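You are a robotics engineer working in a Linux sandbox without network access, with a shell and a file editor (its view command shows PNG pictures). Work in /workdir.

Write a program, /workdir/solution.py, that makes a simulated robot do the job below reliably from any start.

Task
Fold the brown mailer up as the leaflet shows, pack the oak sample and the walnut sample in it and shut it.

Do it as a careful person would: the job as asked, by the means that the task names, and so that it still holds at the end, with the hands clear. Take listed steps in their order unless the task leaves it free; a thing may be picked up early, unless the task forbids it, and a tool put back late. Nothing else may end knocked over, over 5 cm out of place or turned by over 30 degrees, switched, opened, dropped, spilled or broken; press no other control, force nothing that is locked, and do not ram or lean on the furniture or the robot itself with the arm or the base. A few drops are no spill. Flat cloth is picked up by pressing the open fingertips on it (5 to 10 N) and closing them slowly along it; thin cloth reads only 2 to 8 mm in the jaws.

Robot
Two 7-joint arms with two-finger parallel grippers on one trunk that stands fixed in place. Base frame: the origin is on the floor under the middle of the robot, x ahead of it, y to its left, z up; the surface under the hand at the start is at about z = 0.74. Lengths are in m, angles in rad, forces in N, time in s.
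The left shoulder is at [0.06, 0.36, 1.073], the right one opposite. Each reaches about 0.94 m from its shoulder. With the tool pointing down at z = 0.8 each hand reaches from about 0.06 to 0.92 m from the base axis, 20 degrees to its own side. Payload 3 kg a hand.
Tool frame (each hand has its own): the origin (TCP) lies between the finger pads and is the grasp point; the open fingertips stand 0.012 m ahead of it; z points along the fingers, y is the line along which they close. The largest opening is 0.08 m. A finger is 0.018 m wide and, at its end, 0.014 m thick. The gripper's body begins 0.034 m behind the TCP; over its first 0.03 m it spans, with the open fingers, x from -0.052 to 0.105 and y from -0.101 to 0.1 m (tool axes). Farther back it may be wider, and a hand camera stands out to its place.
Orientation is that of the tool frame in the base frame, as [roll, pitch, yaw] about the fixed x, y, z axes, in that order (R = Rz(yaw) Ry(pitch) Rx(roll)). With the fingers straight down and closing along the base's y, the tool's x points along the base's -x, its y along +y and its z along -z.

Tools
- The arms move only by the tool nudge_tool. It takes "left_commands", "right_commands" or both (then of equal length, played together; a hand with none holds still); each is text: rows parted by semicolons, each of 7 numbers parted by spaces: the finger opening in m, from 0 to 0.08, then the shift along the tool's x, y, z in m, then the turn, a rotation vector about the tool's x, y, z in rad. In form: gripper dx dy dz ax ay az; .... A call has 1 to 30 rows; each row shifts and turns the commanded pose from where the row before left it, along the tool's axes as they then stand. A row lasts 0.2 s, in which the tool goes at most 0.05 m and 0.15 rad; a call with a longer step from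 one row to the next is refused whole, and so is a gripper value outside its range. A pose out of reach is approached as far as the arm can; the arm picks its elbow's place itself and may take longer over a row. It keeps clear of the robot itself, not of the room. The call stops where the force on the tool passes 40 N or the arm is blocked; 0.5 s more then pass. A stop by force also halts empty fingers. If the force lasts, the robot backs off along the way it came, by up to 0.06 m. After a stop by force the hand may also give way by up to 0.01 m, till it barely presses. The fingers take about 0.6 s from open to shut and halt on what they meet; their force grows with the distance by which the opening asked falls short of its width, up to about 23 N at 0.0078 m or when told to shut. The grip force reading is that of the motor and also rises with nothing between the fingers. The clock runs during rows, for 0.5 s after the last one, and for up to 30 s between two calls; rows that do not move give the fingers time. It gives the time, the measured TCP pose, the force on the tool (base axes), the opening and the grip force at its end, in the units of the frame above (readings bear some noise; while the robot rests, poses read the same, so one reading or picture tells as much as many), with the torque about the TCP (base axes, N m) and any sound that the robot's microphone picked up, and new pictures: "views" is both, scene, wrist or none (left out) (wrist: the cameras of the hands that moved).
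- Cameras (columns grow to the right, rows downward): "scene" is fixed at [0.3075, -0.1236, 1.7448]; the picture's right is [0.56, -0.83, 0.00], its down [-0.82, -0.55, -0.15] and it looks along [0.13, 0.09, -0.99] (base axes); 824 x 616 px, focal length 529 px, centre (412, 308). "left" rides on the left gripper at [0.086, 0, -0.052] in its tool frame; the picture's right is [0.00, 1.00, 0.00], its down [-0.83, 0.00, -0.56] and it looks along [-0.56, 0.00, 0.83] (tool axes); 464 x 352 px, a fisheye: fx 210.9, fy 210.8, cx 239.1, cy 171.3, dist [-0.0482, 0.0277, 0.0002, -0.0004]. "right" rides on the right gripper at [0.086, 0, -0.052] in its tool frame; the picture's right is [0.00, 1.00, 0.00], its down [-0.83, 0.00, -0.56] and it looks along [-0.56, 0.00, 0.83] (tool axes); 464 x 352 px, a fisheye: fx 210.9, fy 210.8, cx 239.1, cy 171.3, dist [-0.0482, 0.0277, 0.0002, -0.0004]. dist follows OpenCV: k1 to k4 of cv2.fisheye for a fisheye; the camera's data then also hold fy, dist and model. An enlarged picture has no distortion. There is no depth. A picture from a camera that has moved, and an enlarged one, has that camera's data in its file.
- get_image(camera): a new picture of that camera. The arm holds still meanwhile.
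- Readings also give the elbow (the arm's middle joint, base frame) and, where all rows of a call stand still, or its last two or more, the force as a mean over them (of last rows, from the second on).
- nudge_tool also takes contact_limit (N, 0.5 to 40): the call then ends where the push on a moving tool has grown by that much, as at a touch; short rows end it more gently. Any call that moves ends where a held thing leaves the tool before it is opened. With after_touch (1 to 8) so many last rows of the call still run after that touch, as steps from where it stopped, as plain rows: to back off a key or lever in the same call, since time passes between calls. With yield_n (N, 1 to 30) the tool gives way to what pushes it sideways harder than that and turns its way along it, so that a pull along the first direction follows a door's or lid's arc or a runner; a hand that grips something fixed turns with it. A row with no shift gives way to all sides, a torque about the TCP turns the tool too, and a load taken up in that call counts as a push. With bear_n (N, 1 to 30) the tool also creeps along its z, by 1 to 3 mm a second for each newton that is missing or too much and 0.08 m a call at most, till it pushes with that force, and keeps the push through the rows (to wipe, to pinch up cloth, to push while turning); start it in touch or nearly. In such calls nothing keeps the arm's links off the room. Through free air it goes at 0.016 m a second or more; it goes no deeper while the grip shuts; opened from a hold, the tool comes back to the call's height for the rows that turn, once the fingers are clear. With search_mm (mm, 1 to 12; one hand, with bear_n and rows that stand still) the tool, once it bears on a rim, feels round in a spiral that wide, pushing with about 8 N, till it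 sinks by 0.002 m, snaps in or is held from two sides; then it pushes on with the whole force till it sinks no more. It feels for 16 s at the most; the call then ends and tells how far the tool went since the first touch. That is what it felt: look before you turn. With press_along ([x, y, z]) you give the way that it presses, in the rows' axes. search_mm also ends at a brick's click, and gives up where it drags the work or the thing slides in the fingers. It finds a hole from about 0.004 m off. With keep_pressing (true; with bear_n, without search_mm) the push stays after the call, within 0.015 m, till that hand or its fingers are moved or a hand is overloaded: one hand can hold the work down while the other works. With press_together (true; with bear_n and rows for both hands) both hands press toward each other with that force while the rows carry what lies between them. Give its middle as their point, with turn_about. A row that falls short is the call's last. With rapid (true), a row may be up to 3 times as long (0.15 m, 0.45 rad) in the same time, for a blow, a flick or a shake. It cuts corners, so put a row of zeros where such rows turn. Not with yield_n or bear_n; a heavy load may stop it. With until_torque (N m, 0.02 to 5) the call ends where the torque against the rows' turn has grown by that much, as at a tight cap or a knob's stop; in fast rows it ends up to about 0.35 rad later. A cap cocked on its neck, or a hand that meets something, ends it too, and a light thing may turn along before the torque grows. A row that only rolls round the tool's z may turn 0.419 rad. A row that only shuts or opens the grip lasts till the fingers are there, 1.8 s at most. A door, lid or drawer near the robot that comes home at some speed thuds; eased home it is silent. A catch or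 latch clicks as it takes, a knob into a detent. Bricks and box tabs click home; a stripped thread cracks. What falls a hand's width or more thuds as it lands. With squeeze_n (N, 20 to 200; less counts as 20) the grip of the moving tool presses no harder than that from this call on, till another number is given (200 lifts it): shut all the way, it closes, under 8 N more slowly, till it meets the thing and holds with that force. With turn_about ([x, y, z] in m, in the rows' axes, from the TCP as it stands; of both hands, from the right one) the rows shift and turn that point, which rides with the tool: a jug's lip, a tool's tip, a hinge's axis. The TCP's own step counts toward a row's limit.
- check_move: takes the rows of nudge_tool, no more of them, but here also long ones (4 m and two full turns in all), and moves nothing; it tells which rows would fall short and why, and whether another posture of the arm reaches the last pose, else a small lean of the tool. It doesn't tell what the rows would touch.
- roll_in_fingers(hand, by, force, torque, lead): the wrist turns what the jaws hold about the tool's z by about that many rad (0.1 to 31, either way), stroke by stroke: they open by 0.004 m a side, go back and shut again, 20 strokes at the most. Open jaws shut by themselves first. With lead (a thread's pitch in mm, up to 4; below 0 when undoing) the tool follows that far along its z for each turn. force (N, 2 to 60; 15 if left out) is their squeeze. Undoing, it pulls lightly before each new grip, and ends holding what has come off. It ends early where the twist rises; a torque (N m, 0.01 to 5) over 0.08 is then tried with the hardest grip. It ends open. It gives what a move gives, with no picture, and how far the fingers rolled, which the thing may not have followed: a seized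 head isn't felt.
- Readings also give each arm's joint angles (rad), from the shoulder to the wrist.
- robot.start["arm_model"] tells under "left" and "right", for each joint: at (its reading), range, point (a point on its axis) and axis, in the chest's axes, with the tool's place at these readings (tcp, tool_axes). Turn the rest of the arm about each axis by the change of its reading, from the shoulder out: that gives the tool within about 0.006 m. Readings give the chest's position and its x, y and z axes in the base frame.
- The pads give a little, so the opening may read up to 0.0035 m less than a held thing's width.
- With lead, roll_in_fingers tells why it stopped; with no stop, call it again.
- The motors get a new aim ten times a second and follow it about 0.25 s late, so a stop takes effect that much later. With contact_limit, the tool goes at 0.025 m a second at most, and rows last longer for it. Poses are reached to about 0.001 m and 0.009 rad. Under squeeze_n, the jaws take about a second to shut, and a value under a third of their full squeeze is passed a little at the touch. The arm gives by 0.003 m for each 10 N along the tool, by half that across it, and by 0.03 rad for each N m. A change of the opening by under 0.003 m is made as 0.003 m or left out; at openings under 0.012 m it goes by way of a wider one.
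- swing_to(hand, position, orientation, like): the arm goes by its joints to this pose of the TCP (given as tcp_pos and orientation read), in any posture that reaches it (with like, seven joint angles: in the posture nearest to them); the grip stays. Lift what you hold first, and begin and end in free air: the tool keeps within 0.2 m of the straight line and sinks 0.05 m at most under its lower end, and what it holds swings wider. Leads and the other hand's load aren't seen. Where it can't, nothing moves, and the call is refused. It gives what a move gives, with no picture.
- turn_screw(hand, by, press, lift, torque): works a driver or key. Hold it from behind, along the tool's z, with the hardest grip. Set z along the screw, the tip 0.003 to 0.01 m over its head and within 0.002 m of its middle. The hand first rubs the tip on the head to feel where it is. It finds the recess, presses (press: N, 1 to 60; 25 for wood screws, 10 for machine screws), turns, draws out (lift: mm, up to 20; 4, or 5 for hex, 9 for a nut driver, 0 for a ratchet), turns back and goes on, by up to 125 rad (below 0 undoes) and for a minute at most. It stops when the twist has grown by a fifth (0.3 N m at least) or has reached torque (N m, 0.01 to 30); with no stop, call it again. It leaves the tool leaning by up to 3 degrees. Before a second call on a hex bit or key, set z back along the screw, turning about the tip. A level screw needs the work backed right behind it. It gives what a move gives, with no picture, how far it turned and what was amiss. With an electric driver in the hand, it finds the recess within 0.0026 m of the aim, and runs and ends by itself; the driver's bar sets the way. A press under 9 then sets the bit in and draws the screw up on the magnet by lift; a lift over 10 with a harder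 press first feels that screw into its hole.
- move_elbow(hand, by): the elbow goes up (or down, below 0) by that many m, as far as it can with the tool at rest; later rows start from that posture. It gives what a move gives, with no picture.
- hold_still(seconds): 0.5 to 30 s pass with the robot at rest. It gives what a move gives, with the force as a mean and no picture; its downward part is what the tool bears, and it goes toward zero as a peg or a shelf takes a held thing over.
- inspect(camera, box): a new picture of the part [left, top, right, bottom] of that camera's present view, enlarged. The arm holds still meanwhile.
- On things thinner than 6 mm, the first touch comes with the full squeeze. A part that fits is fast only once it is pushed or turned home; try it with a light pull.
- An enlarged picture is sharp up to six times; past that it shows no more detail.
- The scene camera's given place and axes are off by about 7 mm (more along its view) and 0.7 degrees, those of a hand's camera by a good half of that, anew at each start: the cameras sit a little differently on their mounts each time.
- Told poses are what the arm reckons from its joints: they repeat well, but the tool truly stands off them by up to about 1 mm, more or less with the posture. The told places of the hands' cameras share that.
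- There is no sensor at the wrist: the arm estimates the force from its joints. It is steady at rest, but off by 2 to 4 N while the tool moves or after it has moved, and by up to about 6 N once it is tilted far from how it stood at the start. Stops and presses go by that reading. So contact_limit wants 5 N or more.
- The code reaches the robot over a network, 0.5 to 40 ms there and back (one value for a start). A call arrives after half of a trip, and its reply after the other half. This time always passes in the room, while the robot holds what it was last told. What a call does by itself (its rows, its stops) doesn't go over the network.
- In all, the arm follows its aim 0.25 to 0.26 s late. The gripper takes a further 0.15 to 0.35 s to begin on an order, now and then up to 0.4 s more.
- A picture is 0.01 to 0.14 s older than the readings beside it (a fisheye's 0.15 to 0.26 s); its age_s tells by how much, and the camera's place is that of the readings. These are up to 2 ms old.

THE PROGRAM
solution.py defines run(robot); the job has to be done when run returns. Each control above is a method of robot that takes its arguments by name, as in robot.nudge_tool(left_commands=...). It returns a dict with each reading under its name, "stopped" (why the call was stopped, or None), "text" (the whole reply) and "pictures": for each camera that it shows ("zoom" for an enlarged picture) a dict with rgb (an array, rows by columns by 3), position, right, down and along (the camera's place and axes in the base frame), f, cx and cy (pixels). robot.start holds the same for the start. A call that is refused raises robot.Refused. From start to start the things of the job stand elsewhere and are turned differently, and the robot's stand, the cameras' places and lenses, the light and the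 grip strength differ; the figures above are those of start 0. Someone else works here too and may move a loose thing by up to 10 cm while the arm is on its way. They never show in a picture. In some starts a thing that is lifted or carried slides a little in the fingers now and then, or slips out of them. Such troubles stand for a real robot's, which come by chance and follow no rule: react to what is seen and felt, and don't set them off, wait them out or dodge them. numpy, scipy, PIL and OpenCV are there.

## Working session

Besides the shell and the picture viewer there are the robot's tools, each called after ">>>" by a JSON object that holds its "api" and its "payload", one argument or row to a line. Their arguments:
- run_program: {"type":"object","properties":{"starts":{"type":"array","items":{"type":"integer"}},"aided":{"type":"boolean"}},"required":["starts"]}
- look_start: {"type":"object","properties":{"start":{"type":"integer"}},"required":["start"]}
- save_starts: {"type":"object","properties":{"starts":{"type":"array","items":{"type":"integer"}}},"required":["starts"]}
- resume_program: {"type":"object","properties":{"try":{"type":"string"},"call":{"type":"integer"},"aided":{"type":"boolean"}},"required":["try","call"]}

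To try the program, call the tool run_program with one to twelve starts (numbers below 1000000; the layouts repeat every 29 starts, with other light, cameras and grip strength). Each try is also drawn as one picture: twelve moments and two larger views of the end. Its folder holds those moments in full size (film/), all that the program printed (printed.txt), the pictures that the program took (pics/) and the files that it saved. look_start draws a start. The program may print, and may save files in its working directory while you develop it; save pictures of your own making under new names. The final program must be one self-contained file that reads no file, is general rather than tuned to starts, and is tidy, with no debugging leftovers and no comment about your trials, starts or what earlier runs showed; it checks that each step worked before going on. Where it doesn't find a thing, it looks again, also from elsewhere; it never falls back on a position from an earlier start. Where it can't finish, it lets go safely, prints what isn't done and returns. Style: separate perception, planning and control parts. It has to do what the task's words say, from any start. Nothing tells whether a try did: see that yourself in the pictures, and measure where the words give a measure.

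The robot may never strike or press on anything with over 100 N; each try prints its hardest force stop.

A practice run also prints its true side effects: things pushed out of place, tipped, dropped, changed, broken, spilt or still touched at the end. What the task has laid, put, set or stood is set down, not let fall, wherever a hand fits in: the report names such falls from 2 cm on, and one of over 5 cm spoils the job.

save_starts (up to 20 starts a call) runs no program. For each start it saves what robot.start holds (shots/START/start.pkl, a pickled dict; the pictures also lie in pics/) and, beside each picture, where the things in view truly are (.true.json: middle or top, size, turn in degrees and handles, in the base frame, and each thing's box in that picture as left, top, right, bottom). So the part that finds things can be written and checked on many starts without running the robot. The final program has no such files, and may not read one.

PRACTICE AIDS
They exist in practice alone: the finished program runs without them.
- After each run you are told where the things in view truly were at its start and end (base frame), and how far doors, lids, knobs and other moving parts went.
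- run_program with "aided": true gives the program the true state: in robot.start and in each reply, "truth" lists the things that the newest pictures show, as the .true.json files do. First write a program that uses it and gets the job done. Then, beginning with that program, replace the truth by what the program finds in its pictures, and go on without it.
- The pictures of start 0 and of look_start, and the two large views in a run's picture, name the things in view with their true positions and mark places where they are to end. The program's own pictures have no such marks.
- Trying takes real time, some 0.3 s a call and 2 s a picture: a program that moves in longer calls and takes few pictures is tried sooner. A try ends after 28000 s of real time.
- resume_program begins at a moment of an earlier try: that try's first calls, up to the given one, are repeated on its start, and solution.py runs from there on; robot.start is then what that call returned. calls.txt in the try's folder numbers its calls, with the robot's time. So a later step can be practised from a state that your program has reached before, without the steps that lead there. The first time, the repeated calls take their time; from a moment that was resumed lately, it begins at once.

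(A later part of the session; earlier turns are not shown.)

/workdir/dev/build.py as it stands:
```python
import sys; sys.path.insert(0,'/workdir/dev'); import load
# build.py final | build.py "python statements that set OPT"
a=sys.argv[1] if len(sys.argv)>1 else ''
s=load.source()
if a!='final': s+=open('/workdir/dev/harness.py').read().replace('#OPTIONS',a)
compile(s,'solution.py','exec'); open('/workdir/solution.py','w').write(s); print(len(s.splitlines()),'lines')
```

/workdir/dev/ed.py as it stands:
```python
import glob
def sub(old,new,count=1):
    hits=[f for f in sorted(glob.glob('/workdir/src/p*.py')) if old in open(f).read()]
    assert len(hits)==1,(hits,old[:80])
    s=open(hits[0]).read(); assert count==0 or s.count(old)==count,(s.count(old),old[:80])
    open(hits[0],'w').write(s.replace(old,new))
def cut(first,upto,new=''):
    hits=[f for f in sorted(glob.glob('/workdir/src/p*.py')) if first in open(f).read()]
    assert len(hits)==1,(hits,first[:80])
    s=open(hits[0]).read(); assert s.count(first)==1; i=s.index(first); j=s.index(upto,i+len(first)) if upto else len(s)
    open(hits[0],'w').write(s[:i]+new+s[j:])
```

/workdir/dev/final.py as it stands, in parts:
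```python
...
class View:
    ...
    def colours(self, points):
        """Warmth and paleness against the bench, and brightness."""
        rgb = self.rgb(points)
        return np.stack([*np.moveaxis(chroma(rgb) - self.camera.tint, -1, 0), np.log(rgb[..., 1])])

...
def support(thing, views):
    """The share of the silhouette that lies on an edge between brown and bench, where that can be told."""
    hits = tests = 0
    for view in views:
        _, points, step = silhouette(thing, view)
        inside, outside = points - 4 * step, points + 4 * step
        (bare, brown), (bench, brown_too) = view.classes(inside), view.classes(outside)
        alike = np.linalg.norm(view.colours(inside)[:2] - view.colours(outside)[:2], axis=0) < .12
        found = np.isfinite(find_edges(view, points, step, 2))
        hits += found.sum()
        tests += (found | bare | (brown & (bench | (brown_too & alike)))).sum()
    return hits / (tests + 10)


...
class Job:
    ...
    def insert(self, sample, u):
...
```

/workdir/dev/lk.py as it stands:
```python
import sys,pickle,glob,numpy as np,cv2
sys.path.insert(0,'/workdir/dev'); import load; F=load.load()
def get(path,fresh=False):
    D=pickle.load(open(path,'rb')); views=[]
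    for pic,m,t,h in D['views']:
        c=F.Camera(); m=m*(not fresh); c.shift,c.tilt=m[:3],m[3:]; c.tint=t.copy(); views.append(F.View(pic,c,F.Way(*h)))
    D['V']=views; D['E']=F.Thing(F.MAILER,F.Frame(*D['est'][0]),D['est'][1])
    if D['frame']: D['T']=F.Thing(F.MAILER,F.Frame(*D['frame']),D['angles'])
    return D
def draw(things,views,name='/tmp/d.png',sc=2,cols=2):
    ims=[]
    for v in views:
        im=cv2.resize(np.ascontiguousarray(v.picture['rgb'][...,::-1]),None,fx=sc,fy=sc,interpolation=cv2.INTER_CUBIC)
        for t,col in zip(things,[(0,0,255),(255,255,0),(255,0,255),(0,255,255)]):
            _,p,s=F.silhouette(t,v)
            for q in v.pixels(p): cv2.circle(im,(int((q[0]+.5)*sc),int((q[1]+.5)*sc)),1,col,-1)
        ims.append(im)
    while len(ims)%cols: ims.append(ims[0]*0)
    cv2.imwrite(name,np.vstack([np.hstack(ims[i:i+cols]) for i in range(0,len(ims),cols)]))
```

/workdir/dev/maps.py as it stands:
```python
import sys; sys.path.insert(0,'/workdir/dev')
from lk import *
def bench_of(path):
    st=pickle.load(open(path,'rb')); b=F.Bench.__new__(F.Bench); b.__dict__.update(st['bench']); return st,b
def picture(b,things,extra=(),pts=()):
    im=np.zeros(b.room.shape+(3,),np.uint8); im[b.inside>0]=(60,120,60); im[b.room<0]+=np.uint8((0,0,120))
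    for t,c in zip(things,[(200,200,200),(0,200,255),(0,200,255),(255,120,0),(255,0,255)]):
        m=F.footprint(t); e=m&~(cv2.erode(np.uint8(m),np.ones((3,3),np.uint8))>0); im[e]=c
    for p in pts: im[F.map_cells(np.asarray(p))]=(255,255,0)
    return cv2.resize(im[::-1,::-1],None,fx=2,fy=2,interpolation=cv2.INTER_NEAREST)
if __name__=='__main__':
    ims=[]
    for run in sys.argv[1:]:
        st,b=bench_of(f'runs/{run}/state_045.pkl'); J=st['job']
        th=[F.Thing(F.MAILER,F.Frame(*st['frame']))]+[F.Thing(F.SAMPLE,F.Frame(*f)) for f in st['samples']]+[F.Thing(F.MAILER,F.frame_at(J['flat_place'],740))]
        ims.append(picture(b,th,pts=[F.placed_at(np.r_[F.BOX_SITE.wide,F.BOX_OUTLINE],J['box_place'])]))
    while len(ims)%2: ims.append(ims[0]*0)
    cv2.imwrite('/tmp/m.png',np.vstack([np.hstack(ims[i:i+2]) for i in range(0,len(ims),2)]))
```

```bash
cd /workdir && sed -n 271,530p src/p6*.py; cat dev/sup.py; cat dev/harness.py
```

```text
        self.keep_at(self.flat_place)
        hands, start, hold = self.hands, back_hook(0, -8), side_hold(175)
        hands.enter(-1, [start.shifted(0, -30, 100), start.up(45), start.up(9)], [hold.up(40), hold.up(9)],
                    [back_pinch(24), back_pinch(108), back_pinch(58), *map(back_push, (36, 100, 148))], elbow=.5)
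        self.look_again()
        self.in_doubt = ["back wall", "lid", "tuck flap"]
        hands.press(hold, 27)
        hands.move([start], step=2)
        hands.move([back_hook(a, 2) for a in (0, 1, 2, 3, 5)], step=4)
        hands.move([back_hook(a, ramp(a, (5, 12), (2, 0)), ramp(a, (5, 20), (11, 15)), ramp(a, (7, 20), (36, 14)))
                    for a in (7, 9, 11, 13, 15, 18, 21, 24)], step=10)
        hands.move([back_pinch(24, 14)] + [back_pinch(24)] * 3)
        if self.rig.width(hands.worker) < 1:
            raise Trouble("the tuck flap is not between the jaws")
        hands.move([back_pinch(a) for a in span(27, 108, 4)], step=18)
        hands.move([back_pinch(a) for a in span(100, 58, 7)], step=30)
        hands.move([back_pinch(58, 30)] * 3 + [back_pinch(58, 30).up(45)])
        hands.move([back_push(36, -20).up(80), back_push(36, -20)])
        hands.move([back_push(a) for a in span(40, 100, 5)], step=15)
        hands.move([back_push(a) for a in span(104, 132, 4)], step=12)
        hands.move([back_push(a) for a in span(134, 148, 2)], step=4)
        self.rig.wait(8)
        hands.move([*(back_push(a) for a in span(143, 84, 8)), back_push(84).shifted(0, 10, 50)], step=25)
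        hands.move(hold=[hold.up(25)])
        self.scene.expect({"lid": 13, "tuck flap": 2})

    def fold_ears(self, side):
        self.keep_at(self.box_place)
        hands, start, hold = self.hands, back_ear(0).shifted(v=11), side_hold(172)
        hands.enter(side, [start.shifted(60, 0, 40), start.shifted(60, 0, 10)], [hold.up(40), hold.up(9)],
                    [*map(back_ear, (0, 45, 90, 146)), front_ear(0), front_ear(148)])
        self.look_again()
        self.in_doubt = [f"{word(side)} back ear", f"{word(side)} front ear"]
        hands.press(hold, 27)
        hands.move([start.shifted(25), start, *(back_ear(a) for a in span(0, 90, 7.5))], step=15)
        hands.move([back_ear(a) for a in span(100, 146, 8)], step=10)
        self.rig.wait(6)
        start, turned = front_ear(0).shifted(v=-14), back_ear(90)
        hands.move([back_ear(130), back_ear(110), turned, turned.shifted(18), turned.shifted(18, -15, 50),
                    start.up(55), start, front_ear(0)], step=25)
        hands.move([front_ear(a) for a in span(7.5, 148, 7.5)], step=10)
        self.rig.wait(6)
        hands.move([*(front_ear(a) for a in span(135, 75, 15)), front_ear(75).shifted(15), front_ear(70).shifted(20, 0, 50)],
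                   step=20)
        hands.move([front_ear(70).shifted(100, 0, 100)], [hold.up(20)])

    def enter_at_wall(self, side, u, lean, work, later):
        """Bring the worker to the start of its path, and hold the front wall with the other hand."""
        grip = wall_grip(u, 37, 89, lean, 30).on_side(-1)
        near = grip.back(50).shifted(v=-45)
        self.hands.enter(side, work, [near.up(30), near], later)
        self.look_again()
        self.hands.take_wall(grip)

    def lock_side_wall(self, side):
        if self.tabs_home[side] < 2:
            self.roll_side_wall(side)
        self.in_doubt = []
        self.scene.expect({f"{word(side)} {name}": angle for name, angle in LOCKED_SIDE.items()})
        self.scene.expect({"front wall": 89, "back wall": 88 if side > 0 else 90, "lid": 9})
        self.confirm({})

    def roll_side_wall(self, side):
        self.keep_at(self.box_place)
        hands, start = self.hands, side_lip(0, -8)
        outer, top, inner = self.in_doubt = [f"{word(side)} {name}" for name in ("outer wall", "wall top", "inner wall")]
        later = [start, *map(side_lift, (15, 50, 90)), straddle(90, 23, 0)]
        if side > 0:
            self.enter_at_wall(side, 45, 22, [lid_nudge(115).up(45)], later)
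            self.straighten_back_wall()
            hands.move([start.up(150), start.up(30), start.up(9)])
        else:
            self.enter_at_wall(side, 45, 22, [start.up(40), start.up(9)], later)
        hands.move([start.up(2), start.up(-.8)], step=2)
        hands.move([side_lip(0, 6).up(-.8)], step=3)
        hands.move([side_lip(a, ramp(a, (15, 50), (6, 2))) for a in span(0, 56, 3)], step=4)
        hands.move([*(side_lip(a, 1) for a in span(50, 26, 6)), side_lip(22, -10), side_lift(0).shifted(14)], step=6)
        hands.move([side_lift(a) for a in span(0, 40, 3)], step=7)
        hands.move([side_lift(a) for a in span(44, 90, 4)], step=12)
        self.scene.expect({outer: 72, top: 55, inner: 12})
        self.scene.read(self.scene.look([hands.worker]), outer)
        if self.scene.mailer.angle(outer) < 50:
            raise Trouble("the side wall did not come up")
        hands.move([side_roll(a) for a in span(50, 90, 10)], step=10)
        hands.move([straddle(78, 58, 60), straddle(78, 50, 60)], step=6)
        hands.move([straddle(96 - gap / 2, z, gap) for z, gap in ((46, 50), (40, 50), (35, 44), (30, 44), (26, 38), (22, 38))],
                   step=6)
        hands.move([straddle(95 - gap / 2, 22, gap) for gap in (30, 30, 22, 22, 14, 14)])
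        self.scene.expect({outer: 90, top: 78, inner: 100, "back wall": 87, "front wall": 89})
        self.seat_side_wall(side)
        hands.leave_wall()

    def straighten_back_wall(self):
        """Push the upright lid forward, so that the back ears lie level under the side walls."""
        self.hands.move([lid_nudge(115), lid_nudge(80)], step=20)
        self.hands.move([lid_nudge(42)], step=8)
        self.hands.move([lid_nudge(60), lid_nudge(70).up(45), lid_nudge(70).shifted(170, 0, 45)])

    def seat_side_wall(self, side):
        """Squeeze the double wall to bring its tabs over their slots; then ease the grip and push them home."""
        hands, rig, goal = self.hands, self.rig, self.rig.clicks + 2 - self.tabs_home[side]
        for gap, dwell in [(0, 2), (12, 1), (0, 4), (12, 2), (0, 8), (12, 2), (0, 8)]:
            z = 23
            hands.move([straddle(90, z, gap)] * 5)
            idle = rig.lift_force(hands.worker)
            while z > 4 and rig.clicks < goal and rig.lift_force(hands.worker) - idle < 23:
                z -= min(4, (28 + idle - rig.lift_force(hands.worker)) / STIFFNESS)
                hands.move([straddle(90, z, gap)], step=2)
            rig.wait(dwell)
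            hands.move([straddle(90, 21, gap)], step=4)
            rig.release(hands.worker, 12)
            if rig.clicks >= goal:
                break
        self.tabs_home[side] = 2 + rig.clicks - goal
        hands.move([straddle(90, 23, 30)] * 3 + [straddle(90, 120, 30)])
        if rig.clicks < goal:
            raise Trouble("the tabs did not click")

    def fold_wing(self, side):
        self.keep_at(self.box_place)
        hands, start = self.hands, wing_push(0, 22)
        self.enter_at_wall(side, 5, 10, [start.back(50).up(30), start.back(50)], [*map(wing_push, (0, 90, 153))])
        self.in_doubt = [f"{word(side)} wing"]
        hands.move([start.back(40), start, wing_push(0)], step=20)
        hands.move([wing_push(a) for a in span(4, 153, 5)], step=6)
        self.rig.wait(7)
        hands.move([*(wing_push(a) for a in span(147, 76, 8)), wing_push(76).back(45)], step=12)
        hands.leave_wall()

    def shut_lid(self):
        self.keep_at(self.box_place)
        hands, start = self.hands, tuck_press(9, 0)
        hands.enter(1, [start.up(50), start.up(30), start.up(8)],
                    [BACK_STOP.shifted(*shift) for shift in ((-70, 30, 80), (-15, 20, 15), (0, 8, 0))],
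                    [tuck_fork(35, 115, 0, 35), lid_press(69), lid_press(93)], elbow=.6)
        self.look_again()
        self.in_doubt = ["lid", "tuck flap"]
        hands.move(hold=[BACK_STOP], step=4)

        def crease(angle):
            return tuck_press(ramp(angle, (0, 8, 20, 70), (9, 12, 14, 16)), angle)

        hands.move([start.up(5), start.up(-1.5)], step=2)
        hands.move([crease(a).up(-1.5) for a in span(4, 118, 4)], step=6)
        self.rig.wait(5)
        hands.move([*(crease(a) for a in span(112, 58, 8)), crease(58).up(15)], step=12)
        forks = [(13, 68, 0, 50), (16, 76, 0, 48), (20, 88, 0, 46), (27, 100, 0, 42), (35, 115, 0, 35),
                 (45, 115, 11, 35), (55, 115, 21, 35), (61, 115, 27, 35), (68, 115, 32, 35)]
        hands.move([tuck_fork(*forks[0]).up(25), tuck_fork(*forks[0]).up(8)])
        hands.move([tuck_fork(*fork) for fork in between(forks, 3)], step=6)
        hands.move([lid_press(69, gap) for gap in (42, 48, 54, 60, 66, 66)])
        hands.move([lid_press(a) for a in span(71, 93, 2)], step=4)
        self.rig.wait(5)
        hands.move([lid_press(90).up(10), lid_press(90).up(150)], [BACK_STOP.shifted(v=10), BACK_STOP.shifted(-100, 40, 100)],
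                   step=20)
        self.scene.expect({"tuck flap": 89})

    # ---------------------------------------------------------------- the samples

    def pick_up(self, sample, offset):
        """Shut the right hand's jaws on a sample, and give that pose."""
        grip = sample_grip(sample.frame, None, offset)
        self.hands.assign(1)
        self.hands.swing("right", grip.up(SAFE_HEIGHT - 40), [grip], .5)
        self.scene.samples = []
        for z in (130, 45, 16):
            self.rig.move({"right": [grip.up(z)]}, step=30)
            before, sample = sample, follow(sample, self.scene.look(["right"]))
            if not sample or before.frame.distance(sample.frame) > 12:
                raise Trouble("the sample has moved")
            grip = sample_grip(sample.frame, grip, offset)
        self.rig.move({"right": [grip.up(16)]})
        if self.rig.feel("right", grip, 5):
            raise Trouble("a finger came down on something")
        self.rig.set_gap("right", 0)
        if not self.holds_sample():
            raise Trouble("the sample is not between the jaws")
        self.way_back = [grip.grip(0)]
        return grip.grip(0)

    def holds_sample(self):
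        return 46 < self.rig.width("right") < 52 and self.rig.aim["right"].gap == 0

    def carry(self, ways, step=25):
        """Carry the held sample through poses in the base frame."""
        self.rig.move({"right": ways}, step, carrying=True)
        self.way_back += ways
        if not self.holds_sample():
            raise Trouble("the sample has slipped out")

    def set_down(self, way):
        self.rig.feel("right", way, 5, carrying=True)
        self.way_back = []
        self.rig.release("right", 64)
        self.rig.move({"right": [self.rig.aim["right"].up(30)]}, step=15)

    def put_back(self):
        """Carry a sample that is still held back to where it lay."""
        ways, self.way_back = self.way_back, []
        if ways and self.holds_sample():
            self.rig.move({"right": [*ways[:0:-1], ways[0].up(10)]}, 25, carrying=True)
            self.set_down(ways[0])

    def choose_sample(self):
        """The sample nearest to the box, within easy reach and with the box out of the hand's way."""
        for _ in range(3):
            self.survey(self.loose)
            frame = self.scene.mailer.frame
            sample = min(self.scene.samples, key=lambda found: found.frame.distance(frame))
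            outline = self.hands.arms["right"].outline(sample_grip(sample.frame), .5)
            place = choose_packing_place(self.bench, self.scene.samples, outline, frame)
            if not self.is_near(place, 12, 6):
                self.keep_at(place, 0)
            elif stretch(sample.frame.origin) > FAR_REACH:
                self.set_aside(sample, swept(BOX_SITE.low, [place]))
            else:
                return sample
        raise Trouble("the sample lies too close to the mailer")

    def measure_grip(self, views):
        """How far the held sample's middle is from where it should be, in the mailer's frame."""
        hand = self.rig.measured("right")
        usual = Frame(hand.tip - GRIP_OFFSET * hand.axes[:, 0] * (1, 1, 0) - GRIP_HEIGHT * Z, self.scene.mailer.frame.yaw + 90)
        seen = follow(Thing(SAMPLE, usual), views)
        if not seen or seen.frame.distance(usual) > 12:
            raise Trouble("the sample has slid in the jaws")
        return (seen.frame.origin - usual.origin) @ self.scene.mailer.frame.axes

    def pack_sample(self, u, remaining):
        if self.loose > remaining:
            self.insert(self.choose_sample(), u)
        self.confirm({})

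    def insert(self, sample, u):
        hands = self.hands
        grip = self.pick_up(sample, GRIP_OFFSET)
        self.carry([grip.up(8), grip.up(CARRY_HEIGHT - GRIP_HEIGHT)], 15)
        out = hands.here("right").shifted(max(255 - hands.here("right").tip[0], 0))
        self.carry([hands.placed(way) for way in (out, sample_carry(255, -50, CARRY_HEIGHT), sample_carry(215, -50, CARRY_HEIGHT))])
        self.look_again(25)
        slip = self.measure_grip(self.scene.look(["right"]))[1]
        self.carry([hands.placed(sample_carry(*spot)) for spot in ((190, -70, 92), (u, -70, 92), (u, -25 - slip, 82))], 30)
        if self.rig.feel("right", hands.placed(sample_carry(u, -25 - slip, 24)), 6, carrying=True):
            raise Trouble("the sample met the mailer's rim")
        self.carry([hands.placed(sample_carry(u, -17 - slip, 22.5))], 8)
        self.way_back, self.loose = [], self.loose - 1
        self.rig.release("right", 56)
        hands.move([sample_carry(u, -22, 70, 56), sample_carry(u, -70, 130, 56)], step=25)


def run(robot):
    Job(robot).run()
"""follow on every dumped look: support and error"""
import sys; sys.path.insert(0,'/workdir/dev')
from lk import *
np.set_printoptions(precision=1,suppress=True)
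for run in sys.argv[1:]:
    out=[]
    for f in sorted(glob.glob(f'runs/{run}/look_*.pkl')):
        D=get(f)
        if len(D['V'])<2 or D['step'].startswith(('find','cal','choose')): continue
        T=D['T']; t=F.fit(T,D['V']); off=T.at(F.Frame(T.frame.origin+(25,25,0),T.frame.yaw+8)); w=F.fit(off,D['V'])
        out.append('%s %.2f(%.2f%s)'%(f[-7:-4],F.support(t,D['V']),F.support(w,D['V']),'' if w.frame.distance(T.frame)>4 else '='))
    print(run,*out)


# ---------------------------------------------------------------- development harness
import pickle, time, sys, os
np.set_printoptions(precision=1, suppress=True, linewidth=200)
OPT = dict(oracle=False, until=None, resume=None, dump=True, hook=None)
#OPTIONS
T0 = time.time()
class Proxy:
    def __init__(s, robot):
        s.r = robot; s.start = robot.start; s.Refused = robot.Refused; s.n = 0; s.truth = {}; s.t = 0; s.note(robot.start)
    def note(s, r):
        t = r.get('truth') or []
        if isinstance(t, dict): t = t.get('things', t)
        for a in t: s.truth[a['name']] = dict(a, n=s.n)
        s.t = r.get('time', s.t)
    def __getattr__(s, k):
        f = getattr(s.r, k)
        def g(**kw):
            if k == 'nudge_tool' and OPT.get('split') and OPT['split'][0] <= s.n <= OPT['split'][1] and 'contact_limit' not in kw and not kw.get('_'):
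                rows = {a: b.split(';') for a, b in kw.items() if a.endswith('commands')}; m = OPT['split'][2]; txt = ''
                for i in range(0, len(list(rows.values())[0]), m):
                    r = g(**{**kw, **{a: ';'.join(b[i:i + m]) for a, b in rows.items()}, '_': 1, 'views': OPT.get('views', 'wrist')}); txt += r['text'] + '\n'
                    fr = s.job.scene.mailer.frame
                    print('    ', s.n, *['%s %s F%s' % (h[0], fr.local(hand_pose(r, h).tip), np.array(r[h + '_force']) @ fr.axes) for h in HANDS], ' '.join('%s=%.0f' % (short(q), a) for q, a in sorted(s.angles(0).items()) if abs(a) > 1))
                    if r['stopped']: break
                return dict(r, text=txt)
            kw.pop('_', 0)
            r = f(**kw); s.n += 1; s.note(r)
            if r.get('stopped') and 'as much as' not in r['stopped'] and 'left the tool' not in r['stopped'] or 'out of reach' in r['text']:
                fr = s.job.scene.mailer.frame
                print('   stop', s.n, (r['stopped'] or '')[:90], *['%s %s F%s q%s' % (h[0], fr.local(hand_pose(r, h).tip), np.array(r[h + '_force']) @ fr.axes, np.array(r[h + '_joint angles'])) for h in HANDS])
            elif r.get('stopped') and 'left the tool' in r['stopped'] and s.job.way_back: print('   lost', s.n, r['stopped'][:90])
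            odd = [l for l in r['text'].split('\n') if not l.startswith(('time', 'left_', 'right_', 'chest', 'left joints', 'right joints', 'truth', 'stops so', 'stopped'))]
            if odd and k != 'get_image' and not r.get('stopped'): print('   note', s.n, ' | '.join(odd)[:200])
            return r
        return g
    def angles(s, age=99999):
        return {k[13:].replace('lid wing', 'wing'): a['now'] for k, a in s.truth.items() if 'now' in a and 'mailer' in k and s.n - a['n'] <= age}
    def frame(s):
        m = s.truth.get('brown mailer')
        if not m: return None
        a = [(0, 0)]; b = [m['centre'][:2]]
        for k, p in MAILER.panels.items():
            t = s.truth.get('brown mailer ' + k.replace(' wing', ' lid wing'))
            if t and s.n - t['n'] < 3 and p.pivot and (p.parent == 'base' or t['pivot'][2] < .7425):
                v = {'ear': 87.8 * np.sign(p.outline[0][1]), 'ing': 170.8}.get(k[-3:], p.pivot[1]); a.append((p.pivot[0], v)); b.append(t['pivot'][:2])
        a = np.array(a, float); b = np.array(b) * 1e3; yaw = m['yaw']
        if len(a) > 2:
            A = a - a.mean(0); B = b - b.mean(0); yaw = np.degrees(np.arctan2((A[:, 0] * B[:, 1] - A[:, 1] * B[:, 0]).sum(), (A * B).sum()))
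        return Frame(vec(*(b.mean(0) - rotation(Z, yaw)[:2, :2] @ a.mean(0)), 740.3), yaw)
def short(k): return k if k == 'lid' else ''.join(w[0] for w in k.split())
def pack(views): return [({k: v for k, v in w.picture.items() if k != 'truth'}, np.r_[w.camera.shift, w.camera.tilt], w.camera.tint.copy(), tuple(w.hand)) for w in views]
def run(robot):
    P = Proxy(robot)
    if OPT['resume']:
        S = pickle.load(open(OPT['resume'], 'rb')); P.start = {**S['start'], **robot.start}; P.n = S['n']; P.truth = S['truth']
    job = P.job = Job(P); sc = job.scene; cur = ['']; skip = 0
    if OPT['resume']:
        skip = S['index']; sc.mailer = Thing(MAILER, Frame(*S['frame']), S['angles']); sc.samples = [Thing(SAMPLE, Frame(*f)) for f in S['samples']]
        for h in HANDS: m, sc.cameras[h].tint = OPT.get('cams', S['cams'])[h]; sc.cameras[h].shift, sc.cameras[h].tilt = np.array(m[:3]), np.array(m[3:]); job.rig.aim[h] = Way(*S['aim'][h])
        job.bench = Bench.__new__(Bench); job.bench.__dict__.update(S['bench']); job.__dict__.update(S['job'])
    look = sc.look
    def logged_look(hands=HANDS):
        v = look(hands); f = P.frame()
        if OPT['dump']: pickle.dump(dict(views=pack(v), truth=dict(P.truth), n=P.n, frame=f and tuple(f), angles=P.angles(), fresh=P.angles(2), step=cur[0], est=(tuple(sc.mailer.frame), sc.mailer.angles)), open('look_%03d.pkl' % P.n, 'wb'))
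        if OPT['oracle']: sc.expect({k: a for k, a in P.angles(2).items() if k in MAILER.panels})
        return v
    sc.look = logged_look
    def err():
        f = P.frame()
        return '' if f is None else 'err %s %.1f' % (f.local(sc.mailer.frame.origin), wrap(sc.mailer.frame.yaw - f.yaw))
    fm = sc.follow_mailer
    def logged_follow(views, *a, **k):
        ok = fm(views, *a, **k); print('   follow', P.n, ok, 'sup %.2f' % support(sc.mailer, views), err()); return ok
    sc.follow_mailer = logged_follow
    global follow
    fo = follow
    def logged_f(thing, views, *a, **k):
        r = fo(thing, views, *a, **k)
        if thing.shape is SAMPLE:
            t = r or fit(thing, views); best = min([(np.linalg.norm(t.frame.origin[:2] - np.array(q['centre'][:2]) * 1e3), k, q) for k, q in P.truth.items() if 'sample' in k] or [(0, '', dict(centre=[0, 0], yaw=0))], key=lambda z: z[0])
            print('   sample', P.n, bool(r), 'sup %.2f' % support(t, views), best[1][:3], t.frame.origin[:2] - np.array(best[2]['centre'][:2]) * 1e3, '%.1f' % wrap(t.frame.yaw - best[2]['yaw'], 90))
        elif not r: print('   (fit sup %.2f)' % support(fit(thing, views), views))
        return r
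    follow = logged_f
    rd = sc.read
    def logged_read(views, *hinges):
        for hinge in hinges:
            rd(views, hinge); got = sc.mailer.angle(hinge); true = P.angles().get(hinge)
            if OPT.get('verbose', 1) or true is None or abs(got - true) > 4: print('   read', P.n, hinge, '%.0f' % got, 'true', true, '' if hinge in P.angles(2) else '(old)')
            if OPT['oracle'] and hinge in P.angles(2): sc.expect({hinge: true})
    sc.read = logged_read
    steps = list(job.steps()); job.steps = lambda: steps[skip:]; att = job.attempt; index = [skip]
    def logged_attempt(title, *a):
        cur[0] = title; ok = att(title, *a); index[0] += 1
        print('%s n%d t%.0f real%.0f %s at %s %s |' % (title, P.n, P.t, time.time() - T0, ok, place_of(sc.mailer.frame), err()), ' '.join('%s=%.0f' % (short(k), a) for k, a in sorted(P.angles().items()) if abs(a) > 1))
        if title.startswith('choose'): print('   places', job.flat_place, job.box_place, [place_of(s.frame) for s in sc.samples])
        if title.startswith('calib'): print('   mounts', *[np.r_[c.shift, c.tilt] * (1, 1, 1, 1e3, 1e3, 1e3) for c in sc.cameras.values()], 'z', sc.height)
        sys.stdout.flush()
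        if ok: pickle.dump(dict(start={k: P.start[k] for k in ('arm_model', 'chest axes', 'chest position')}, n=P.n, truth=P.truth, index=index[0], frame=tuple(sc.mailer.frame), angles=sc.mailer.angles,
            samples=[tuple(s.frame) for s in sc.samples], cams={h: (np.r_[c.shift, c.tilt], c.tint) for h, c in sc.cameras.items()}, aim={h: tuple(w) for h, w in job.rig.aim.items()}, bench=job.bench.__dict__ if job.bench else {},
            job={k: v for k, v in job.__dict__.items() if isinstance(v, (int, float, bool, np.ndarray, list, set, dict))}), open('state_%03d.pkl' % P.n, 'wb'))
        if OPT['until'] and title.startswith(OPT['until']): raise SystemExit
        return ok
    job.attempt = logged_attempt
    if OPT['hook']: OPT['hook'](job, P)
    try: job.run()
    except SystemExit: pass
```

```bash
cd /workdir && python3 - <<'E'
import sys; sys.path.insert(0,'dev')
from ed import *
sub("alike = np.linalg.norm(view.colours(inside)[:2] - view.colours(outside)[:2], axis=0) < .12",
    "warm, pale, light = view.colours(inside) - view.colours(outside)\n        alike = (np.hypot(warm, pale) < .12) & (abs(light) < .6)")
E
python3 dev/build.py "OPT.update(oracle=False)"; cat dev/lk.py | head -30; timeout 500 python3 dev/sup.py 092_start25 092_start19
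```

```text
1997 lines
import sys,pickle,glob,numpy as np,cv2
sys.path.insert(0,'/workdir/dev'); import load; F=load.load()
def get(path,fresh=False):
    D=pickle.load(open(path,'rb')); views=[]
    for pic,m,t,h in D['views']:
        c=F.Camera(); m=m*(not fresh); c.shift,c.tilt=m[:3],m[3:]; c.tint=t.copy(); views.append(F.View(pic,c,F.Way(*h)))
    D['V']=views; D['E']=F.Thing(F.MAILER,F.Frame(*D['est'][0]),D['est'][1])
    if D['frame']: D['T']=F.Thing(F.MAILER,F.Frame(*D['frame']),D['angles'])
    return D
def draw(things,views,name='/tmp/d.png',sc=2,cols=2):
    ims=[]
    for v in views:
        im=cv2.resize(np.ascontiguousarray(v.picture['rgb'][...,::-1]),None,fx=sc,fy=sc,interpolation=cv2.INTER_CUBIC)
        for t,col in zip(things,[(0,0,255),(255,255,0),(255,0,255),(0,255,255)]):
            _,p,s=F.silhouette(t,v)
            for q in v.pixels(p): cv2.circle(im,(int((q[0]+.5)*sc),int((q[1]+.5)*sc)),1,col,-1)
        ims.append(im)
    while len(ims)%cols: ims.append(ims[0]*0)
    cv2.imwrite(name,np.vstack([np.hstack(ims[i:i+cols]) for i in range(0,len(ims),cols)]))
092_start25 067 0.95(0.25) 089 0.96(0.25) 095 0.91(0.91=) 105 0.95(0.25) 111 0.72(0.68=) 119 0.96(0.25) 125 0.73(0.73=) 133 0.95(0.24) 139 0.69(0.70=) 147 0.95(0.24)
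092_start19 067 0.95(0.95=) 073 0.88(0.88=) 083 0.96(0.96=) 089 0.91(0.16) 100 0.97(0.25) 106 0.80(0.80=) 121 0.96(0.54) 127 0.84(0.13) 138 0.97(0.33) 144 0.93(0.93=) 163 0.91(0.91=) 168 0.91(0.91=) 177 0.95(0.95=) 183 0.87(0.51) 196 0.94(0.94=) 202 0.87(0.87=) 216 0.92(0.92=) 222 0.94(0.18) 260 0.96(0.96=) 266 0.89(0.89=) 300 0.92(0.91=) 305 0.97(0.97=) 323 0.96(0.96=) 334 0.94(0.94=) 338 0.96(0.96=) 356 0.96(0.96=) 367 0.94(0.94=) 373 0.94(0.94=) 387 0.96(0.96=) 393 0.92(0.92=) 407 0.93(0.93=) 413 0.92(0.92=) 429 0.96(0.96=)
```

```bash
cd /workdir && python3 - <<'E'
import sys; sys.path.insert(0,'dev')
from ed import *
sub("hits / (tests + 10)","hits / (tests + 6)")
E
python3 dev/build.py "OPT.update(oracle=False,verbose=0)"; timeout 550 python3 dev/planchk.py 092_start3 092_start12 092_start19 092_start25
```

```text
1997 lines
092_start3 [575. 147. 187.] flat [490. 150. -84.] box [540. 170. -88.]
   stroke [490. 150. 276.] lack 0
092_start12 [504. 187. 122.] flat [340. 100. -88.] box [490.  60. -88.]
   park [ 373. -138.  -80.] [ 340. -250.  740.] work 86 room 127 inside 110 stretch 301
   stroke [455. 192. 164.] lack 0
   stroke [349. 119. 257.] lack 0
   stroke [340. 100. 272.] lack 0
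092_start19 [452. 100. 334.] flat [410. 110. -88.] box [530.  60. -88.]
   park [400. -85. 172.] [ 650. -220.  740.] work 86 room 126 inside 350 stretch 606
   stroke [410. 110. 272.] lack 0
092_start25 [344.  92. 262.] flat [330. 100. -88.] box [490.  70. -84.]
   park [ 347. -199. -169.] [ 340. -245.  740.] work 85 room 162 inside 110 stretch 303
   park [ 481. -196.  137.] [ 575. -250.  740.] work 84 room 127 inside 345 stretch 527
   stroke [330. 100. 272.] lack 0
```

>>> {"api": "run_program", "payload": {
  "starts": [3,25,11,16,23,28,2,4],
  "aided": true
}}

```text
start 3: the program ran to its end; ended at 694 s after 424 calls; force stops 1, the hardest at 40 N; side effects: none; picture: runs/095_start3/film.png
truly, at the start (base frame, m): brown mailer middle [0.575, 0.148, 0.741], turned -173.0 degrees; oak sample middle [0.776, -0.162, 0.748], turned 53.0 degrees; brown mailer inside top [0.575, 0.144, 0.743], turned -173.0 degrees; walnut sample middle [0.799, 0.01, 0.748], turned 55.0 degrees; brown mailer right front ear middle [0.45, 0.218, 0.741], turned to -0.0 degrees (shut 90.0, open 0.0); brown mailer front wall middle [0.564, 0.234, 0.741], turned to 0.0 degrees (shut 90.0, open 0.0); brown mailer tuck flap middle [0.607, -0.105, 0.741], turned to -0.0 degrees (shut 90.0, open 0.0); brown mailer right outer wall middle [0.452, 0.132, 0.741], turned to -0.0 degrees (shut 90.0, open 0.0); brown mailer right wall top middle [0.418, 0.128, 0.741], turned to 0.0 degrees (shut 90.0, open 0.0); brown mailer right lid wing middle [0.493, -0.037, 0.741], turned to 0.0 degrees (shut 90.0, open 0.0); brown mailer lid middle [0.596, -0.023, 0.741], turned to -0.0 degrees (shut 90.0, open 0.0); brown mailer left front ear middle [0.678, 0.247,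 0.741], turned to -0.0 degrees (shut 90.0, open 0.0); brown mailer right inner wall middle [0.385, 0.124, 0.741], turned to 0.0 degrees (shut 90.0, open 0.0); brown mailer left lid wing middle [0.7, -0.011, 0.741], turned to 0.0 degrees (shut 90.0, open 0.0); brown mailer left outer wall middle [0.698, 0.163, 0.741], turned to -0.0 degrees (shut 90.0, open 0.0); brown mailer right back ear middle [0.472, 0.048, 0.741], turned to 0.0 degrees (shut 90.0, open 0.0)
truly, at the end (base frame, m): brown mailer middle [0.526, 0.088, 0.829], turned -39.0 degrees; oak sample middle [0.776, -0.162, 0.748], turned 53.0 degrees; brown mailer inside top [0.53, 0.09, 0.829], turned -39.0 degrees; walnut sample middle [0.707, -0.062, 0.748], turned 37.0 degrees; brown mailer left wall top middle [0.547, 0.071, 0.934], turned to 80.5 degrees (shut 90.0, open 0.0); brown mailer left outer wall middle [0.524, 0.09, 0.927], turned to 89.6 degrees (shut 90.0, open 0.0); brown mailer left lid wing middle [0.612, 0.079, 0.966], turned to -0.3 degrees (shut 90.0, open 0.0); brown mailer front wall middle [0.513, 0.026, 0.839], turned to 91.1 degrees (shut 90.0, open 0.0); brown mailer tuck flap middle [0.689, -0.002, 0.895], turned to -0.1 degrees (shut 90.0, open 0.0); brown mailer back wall middle [0.584, 0.114, 0.839], turned to 89.5 degrees (shut 90.0, open 0.0); brown mailer lid middle [0.639, 0.057, 0.868], turned to 11.5 degrees (shut 90.0, open 0.0); brown mailer right wall top middle [0.595, 0.033, 0.765], turned to 80.4 degrees (shut 90.0, open 0.0); brown mailer right inner wall middle [0.573, 0.051, 0.758], turned to 98.8 degrees (shut 90.0, open 0.0); brown mailer right outer wall middle [0.574, 0.05, 0.751], turned to 89.6 degrees (shut 90.0, open 0.0); brown mailer right back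 ear middle [0.591, 0.076, 0.754], turned to 89.5 degrees (shut 90.0, open 0.0); brown mailer right lid wing middle [0.668, 0.034, 0.77], turned to -0.3 degrees (shut 90.0, open 0.0)
truly, parts that move: brown mailer right front ear turns from 90 (shut) to 0 (open) degrees: -0 at the start, -13.9 to 146 on the way, 89.5 at the end; brown mailer front wall turns from 90 (shut) to 0 (open) degrees: 0 at the start, 0 to 141.6 on the way, 91.1 at the end; brown mailer tuck flap turns from 90 (shut) to 0 (open) degrees: -0 at the start, -20 to 44 on the way, -0.1 at the end; brown mailer right outer wall turns from 90 (shut) to 0 (open) degrees: -0 at the start, -0.1 to 90.4 on the way, 89.6 at the end; brown mailer right wall top turns from 90 (shut) to 0 (open) degrees: 0 at the start, -0.5 to 93 on the way, 80.4 at the end; brown mailer right lid wing turns from 90 (shut) to 0 (open) degrees: 0 at the start, -0.4 to 0.1 on the way, -0.3 at the end; brown mailer lid turns from 90 (shut) to 0 (open) degrees: -0 at the start, -0 to 29.2 on the way, 11.5 at the end; brown mailer left front ear turns from 90 (shut) to 0 (open) degrees: -0 at the start, -13.9 to 144.6 on the way, 89.5 at the end
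 334 True sup 0.90 wal [-1.2  0.9] -0.3
   sample 338 True sup 0.92 wal [0.6 0.6] -0.3
   sample 341 True sup 0.92 wal [1.1 1.1] -0.2
   sample 344 True sup 0.91 wal [1.4 1.2] 0.1
   follow 352 True sup 0.96 err [ 0.6 -0.3 -0.3] 0.2
   sample 354 True sup 0.83 wal [ 2.1 -0.7] 0.9
   stop 355  l [-101.2  -68.6  340.1] F[ 0.2 -0.4  1.7] q[-0.1 -0.3  0.3  2.2  0.1  1.5  0.1] r [ -2.  -70.4  92. ] F[-1.8 -0.4 -2. ] q[ 0.9  0.7  0.1  1.7 -0.2  0.7  1.1]
   note 355 right hand out of reach, approached as far as the arm can: row 10 (row 10: the arm would meet the other arm; short by 0.028 m and 0.0 rad)
Could not pack the first sample: a pose was out of reach
   sample 368 True sup 0.90 oak [-0.7  2.3] -0.6
   sample 368 True sup 0.92 wal [-1.2  1.8] 0.7
   sample 372 True sup 0.92 wal [1.  1.3] 0.6
   sample 375 True sup 0.92 wal [1.2 1.7] 0.8
   sample 378 True sup 0.91 wal [0.8 2.2] 0.5
   follow 386 True sup 0.96 err [ 0.4 -0.3 -0.3] -0.2
   sample 388 True sup 0.84 wal [3.6 0.1] 0.4
   stop 389  l [-99.9 -63.6 340.1] F[ 1.5 -2.4 -0.3] q[-0.1 -0.3  0.2  2.2  0.1  1.5  0.1] r [-19.8 -69.5  89.4] F[-0.7  1.9 -0.6] q[ 0.9  0.7  0.1  1.6 -0.2  0.8  1. ]
   note 389 right hand out of reach, approached as far as the arm can: row 10 (row 10: the arm would meet the other arm; short by 0.009 m and 0.0 rad)
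Could not pack the first sample: a pose was out of reach
   (fit sup 0.00)
   (fit sup 0.00)
   (fit sup 0.45)
   (fit sup 0.56)
   sample 402 False sup 0.30 wal [-133.6  104.4] 15.5
   sample 402 True sup 0.72 wal [-1.2  1.6] 0.3
   sample 402 False sup 0.30 wal [-133.6  104.4] 15.5
   sample 402 True sup 0.92 oak [-0.8  2.3] -0.2
Could not pack the first sample: the robot refused: it found no way there; nothing moved
   (fit sup 0.51)
   (fit sup 0.00)
   (fit sup 0.46)
   (fit sup 0.58)
   (fit sup 0.38)
   (fit sup 0.49)
   (fit sup 0.00)
   (fit sup 0.40)
   (fit sup 0.53)
   sample 417 False sup 0.30 wal [-124.5  116.2] 15.4
   sample 417 True sup 0.72 wal [-1.3  1.6] 0.4
   sample 417 False sup 0.30 wal [-124.5  116.2] 15.4
   sample 417 True sup 0.90 oak [-0.6  2.6] -0.2
Could not pack the first sample: the robot refused: it found no way there; nothing moved
pack the first sample n422 t694 real1498 False at [345.9 503.9 224.9] err [-415.3  213.1   -0.3] -96.5 | bw=90 fw=91 lbe=90 lfe=90 liw=99 low=90 lwt=80 lid=12 rbe=90 rfe=90 riw=99 row=90 rwt=80
Not done: pack the first sample; pack the second sample; fold the right wing; fold the left wing; shut the lid

start 25: the program ran to its end; ended at 789 s after 467 calls; force stops 0; side effects: none; picture: runs/095_start25/film.png
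truly, at the start (base frame, m): brown mailer middle [0.343, 0.092, 0.741], turned -98.0 degrees; oak sample middle [0.347, -0.199, 0.748], turned -169.0 degrees; brown mailer inside top [0.347, 0.092, 0.743], turned -98.0 degrees; walnut sample middle [0.481, -0.196, 0.748], turned 137.0 degrees; brown mailer left lid wing middle [0.529, 0.171, 0.741], turned to 0.0 degrees (shut 90.0, open 0.0); brown mailer left back ear middle [0.444, 0.194, 0.741], turned to 0.0 degrees (shut 90.0, open 0.0); brown mailer lid middle [0.514, 0.068, 0.741], turned to -0.0 degrees (shut 90.0, open 0.0); brown mailer back wall middle [0.429, 0.08, 0.741], turned to -0.0 degrees (shut 90.0, open 0.0); brown mailer tuck flap middle [0.595, 0.056, 0.741], turned to -0.0 degrees (shut 90.0, open 0.0); brown mailer left outer wall middle [0.361, 0.215, 0.741], turned to -0.0 degrees (shut 90.0, open 0.0); brown mailer left wall top middle [0.365, 0.249, 0.741], turned to 0.0 degrees (shut 90.0, open 0.0); end bracket middle [0.475, -0.388, 0.757], turned 5.0 degrees; brown mailer left inner wall middle [0.37, 0.282, 0.741], turned to 0.0 degrees (shut 90.0, open 0.0); mailer leaflet middle [0.793, 0.124, 0.873], turned -87.0 degrees; brown mailer right lid wing middle [0.5, -0.036, 0.741], turned to 0.0 degrees (shut 90.0, open 0.0); brown mailer right back ear middle [0.412, -0.034, 0.741], turned to 0.0 degrees (shut 90.0, open 0.0)
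truly, at the end (base frame, m): brown mailer right wall top middle [0.505, -0.019, 0.803], turned to 80.7 degrees (shut 90.0, open 0.0); brown mailer right outer wall middle [0.506, -0.022, 0.772], turned to 89.6 degrees (shut 90.0, open 0.0); brown mailer right inner wall middle [0.505, -0.015, 0.774], turned to 98.5 degrees (shut 90.0, open 0.0); brown mailer left wall top middle [0.486, 0.161, 0.803], turned to 80.9 degrees (shut 90.0, open 0.0); mailer leaflet middle [0.793, 0.124, 0.873], turned -87.0 degrees; brown mailer lid middle [0.496, 0.071, 0.8], turned to 91.3 degrees (shut 90.0, open 0.0); brown mailer left lid wing middle [0.488, 0.153, 0.778], turned to 89.6 degrees (shut 90.0, open 0.0); brown mailer left outer wall middle [0.486, 0.164, 0.772], turned to 89.6 degrees (shut 90.0, open 0.0); brown mailer left inner wall middle [0.487, 0.157, 0.774], turned to 98.3 degrees (shut 90.0, open 0.0); brown mailer front wall middle [0.439, 0.065, 0.772], turned to 89.2 degrees (shut 90.0, open 0.0); knurled screw middle [0.668, 0.493, 0.764], turned 90.0 degrees; brown mailer back wall middle [0.551, 0.077, 0.772], turned to 91.2 degrees (shut 90.0, open 0.0); screw stand middle [0.668, 0.523, 0.753], turned -90.0 degrees; knurled screw middle [0.668, 0.553, 0.764], turned 90.0 degrees; red sanding drum middle [0.493, 0.493, 0.75], turned 90.0 degrees; green polishing drum middle [0.578, 0.533, 0.749], turned 90.0 degrees
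truly, parts that move: brown mailer left lid wing turns from 90 (shut) to 0 (open) degrees: 0 at the start, 0 to 151.2 on the way, 89.6 at the end; brown mailer left back ear turns from 90 (shut) to 0 (open) degrees: 0 at the start, -14.9 to 143.1 on the way, 89.5 at the end; brown mailer lid turns from 90 (shut) to 0 (open) degrees: -0 at the start, -0 to 91.3 on the way, 91.3 at the end; brown mailer back wall turns from 90 (shut) to 0 (open) degrees: -0 at the start, -0 to 143.2 on the way, 91.2 at the end; brown mailer tuck flap turns from 90 (shut) to 0 (open) degrees: -0 at the start, -20.9 to 118.4 on the way, 88.3 at the end; brown mailer left outer wall turns from 90 (shut) to 0 (open) degrees: -0 at the start, -0 to 90.4 on the way, 89.6 at the end; brown mailer left wall top turns from 90 (shut) to 0 (open) degrees: 0 at the start, -0.3 to 99.2 on the way, 80.9 at the end; brown mailer left inner wall turns from 90 (shut) to 0 (open) degrees: 0 at the start, 0 to 106.6 on the way, 98.3 at the end
): the held thing left the tool; the commanded pose is now the measured one
   sample 336 True sup 0.95 oak [-0.1 -0.3] 0.1
   sample 336 True sup 0.92 wal [-0.5 -0.7] -0.7
   sample 340 True sup 0.92 wal [ 1.2 -0.6] -0.0
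   sample 343 True sup 0.92 wal [ 0.9 -0.9] 0.2
   sample 346 True sup 0.92 wal [ 1.2 -0.7] 0.1
   follow 354 True sup 0.96 err [ 0.8 -0.1 -0. ] 0.4
   sample 356 True sup 0.85 wal [1.8 1.2] -0.5
   follow 365 True sup 0.95 err [ 1.2  0.3 -0. ] 0.1
   follow 365 True sup 0.95 err [ 1.2  0.3 -0. ] 0.1
pack the first sample n365 t601 real1311 True at [498.4  71.8 275. ] err [ 1.2  0.3 -0. ] 0.1 | bw=89 fw=89 lbe=90 lfe=90 liw=98 low=90 lwt=81 lid=9 rbe=90 rfe=90 riw=98 row=90 rwt=81
   sample 369 True sup 0.96 oak [ 0.2 -0.3] 0.1
   sample 373 True sup 0.92 oak [ 0.2 -0.8] 0.1
   sample 376 True sup 0.92 oak [ 0.6 -0.6] 0.5
   sample 379 True sup 0.92 oak [ 0.4 -0.2] -0.2
   follow 387 True sup 0.95 err [ 0.8 -0.  -0. ] 0.4
   sample 389 True sup 0.85 oak [2.4 0.8] 0.0
   follow 398 True sup 0.95 err [ 0.5 -0.2 -0. ] 0.0
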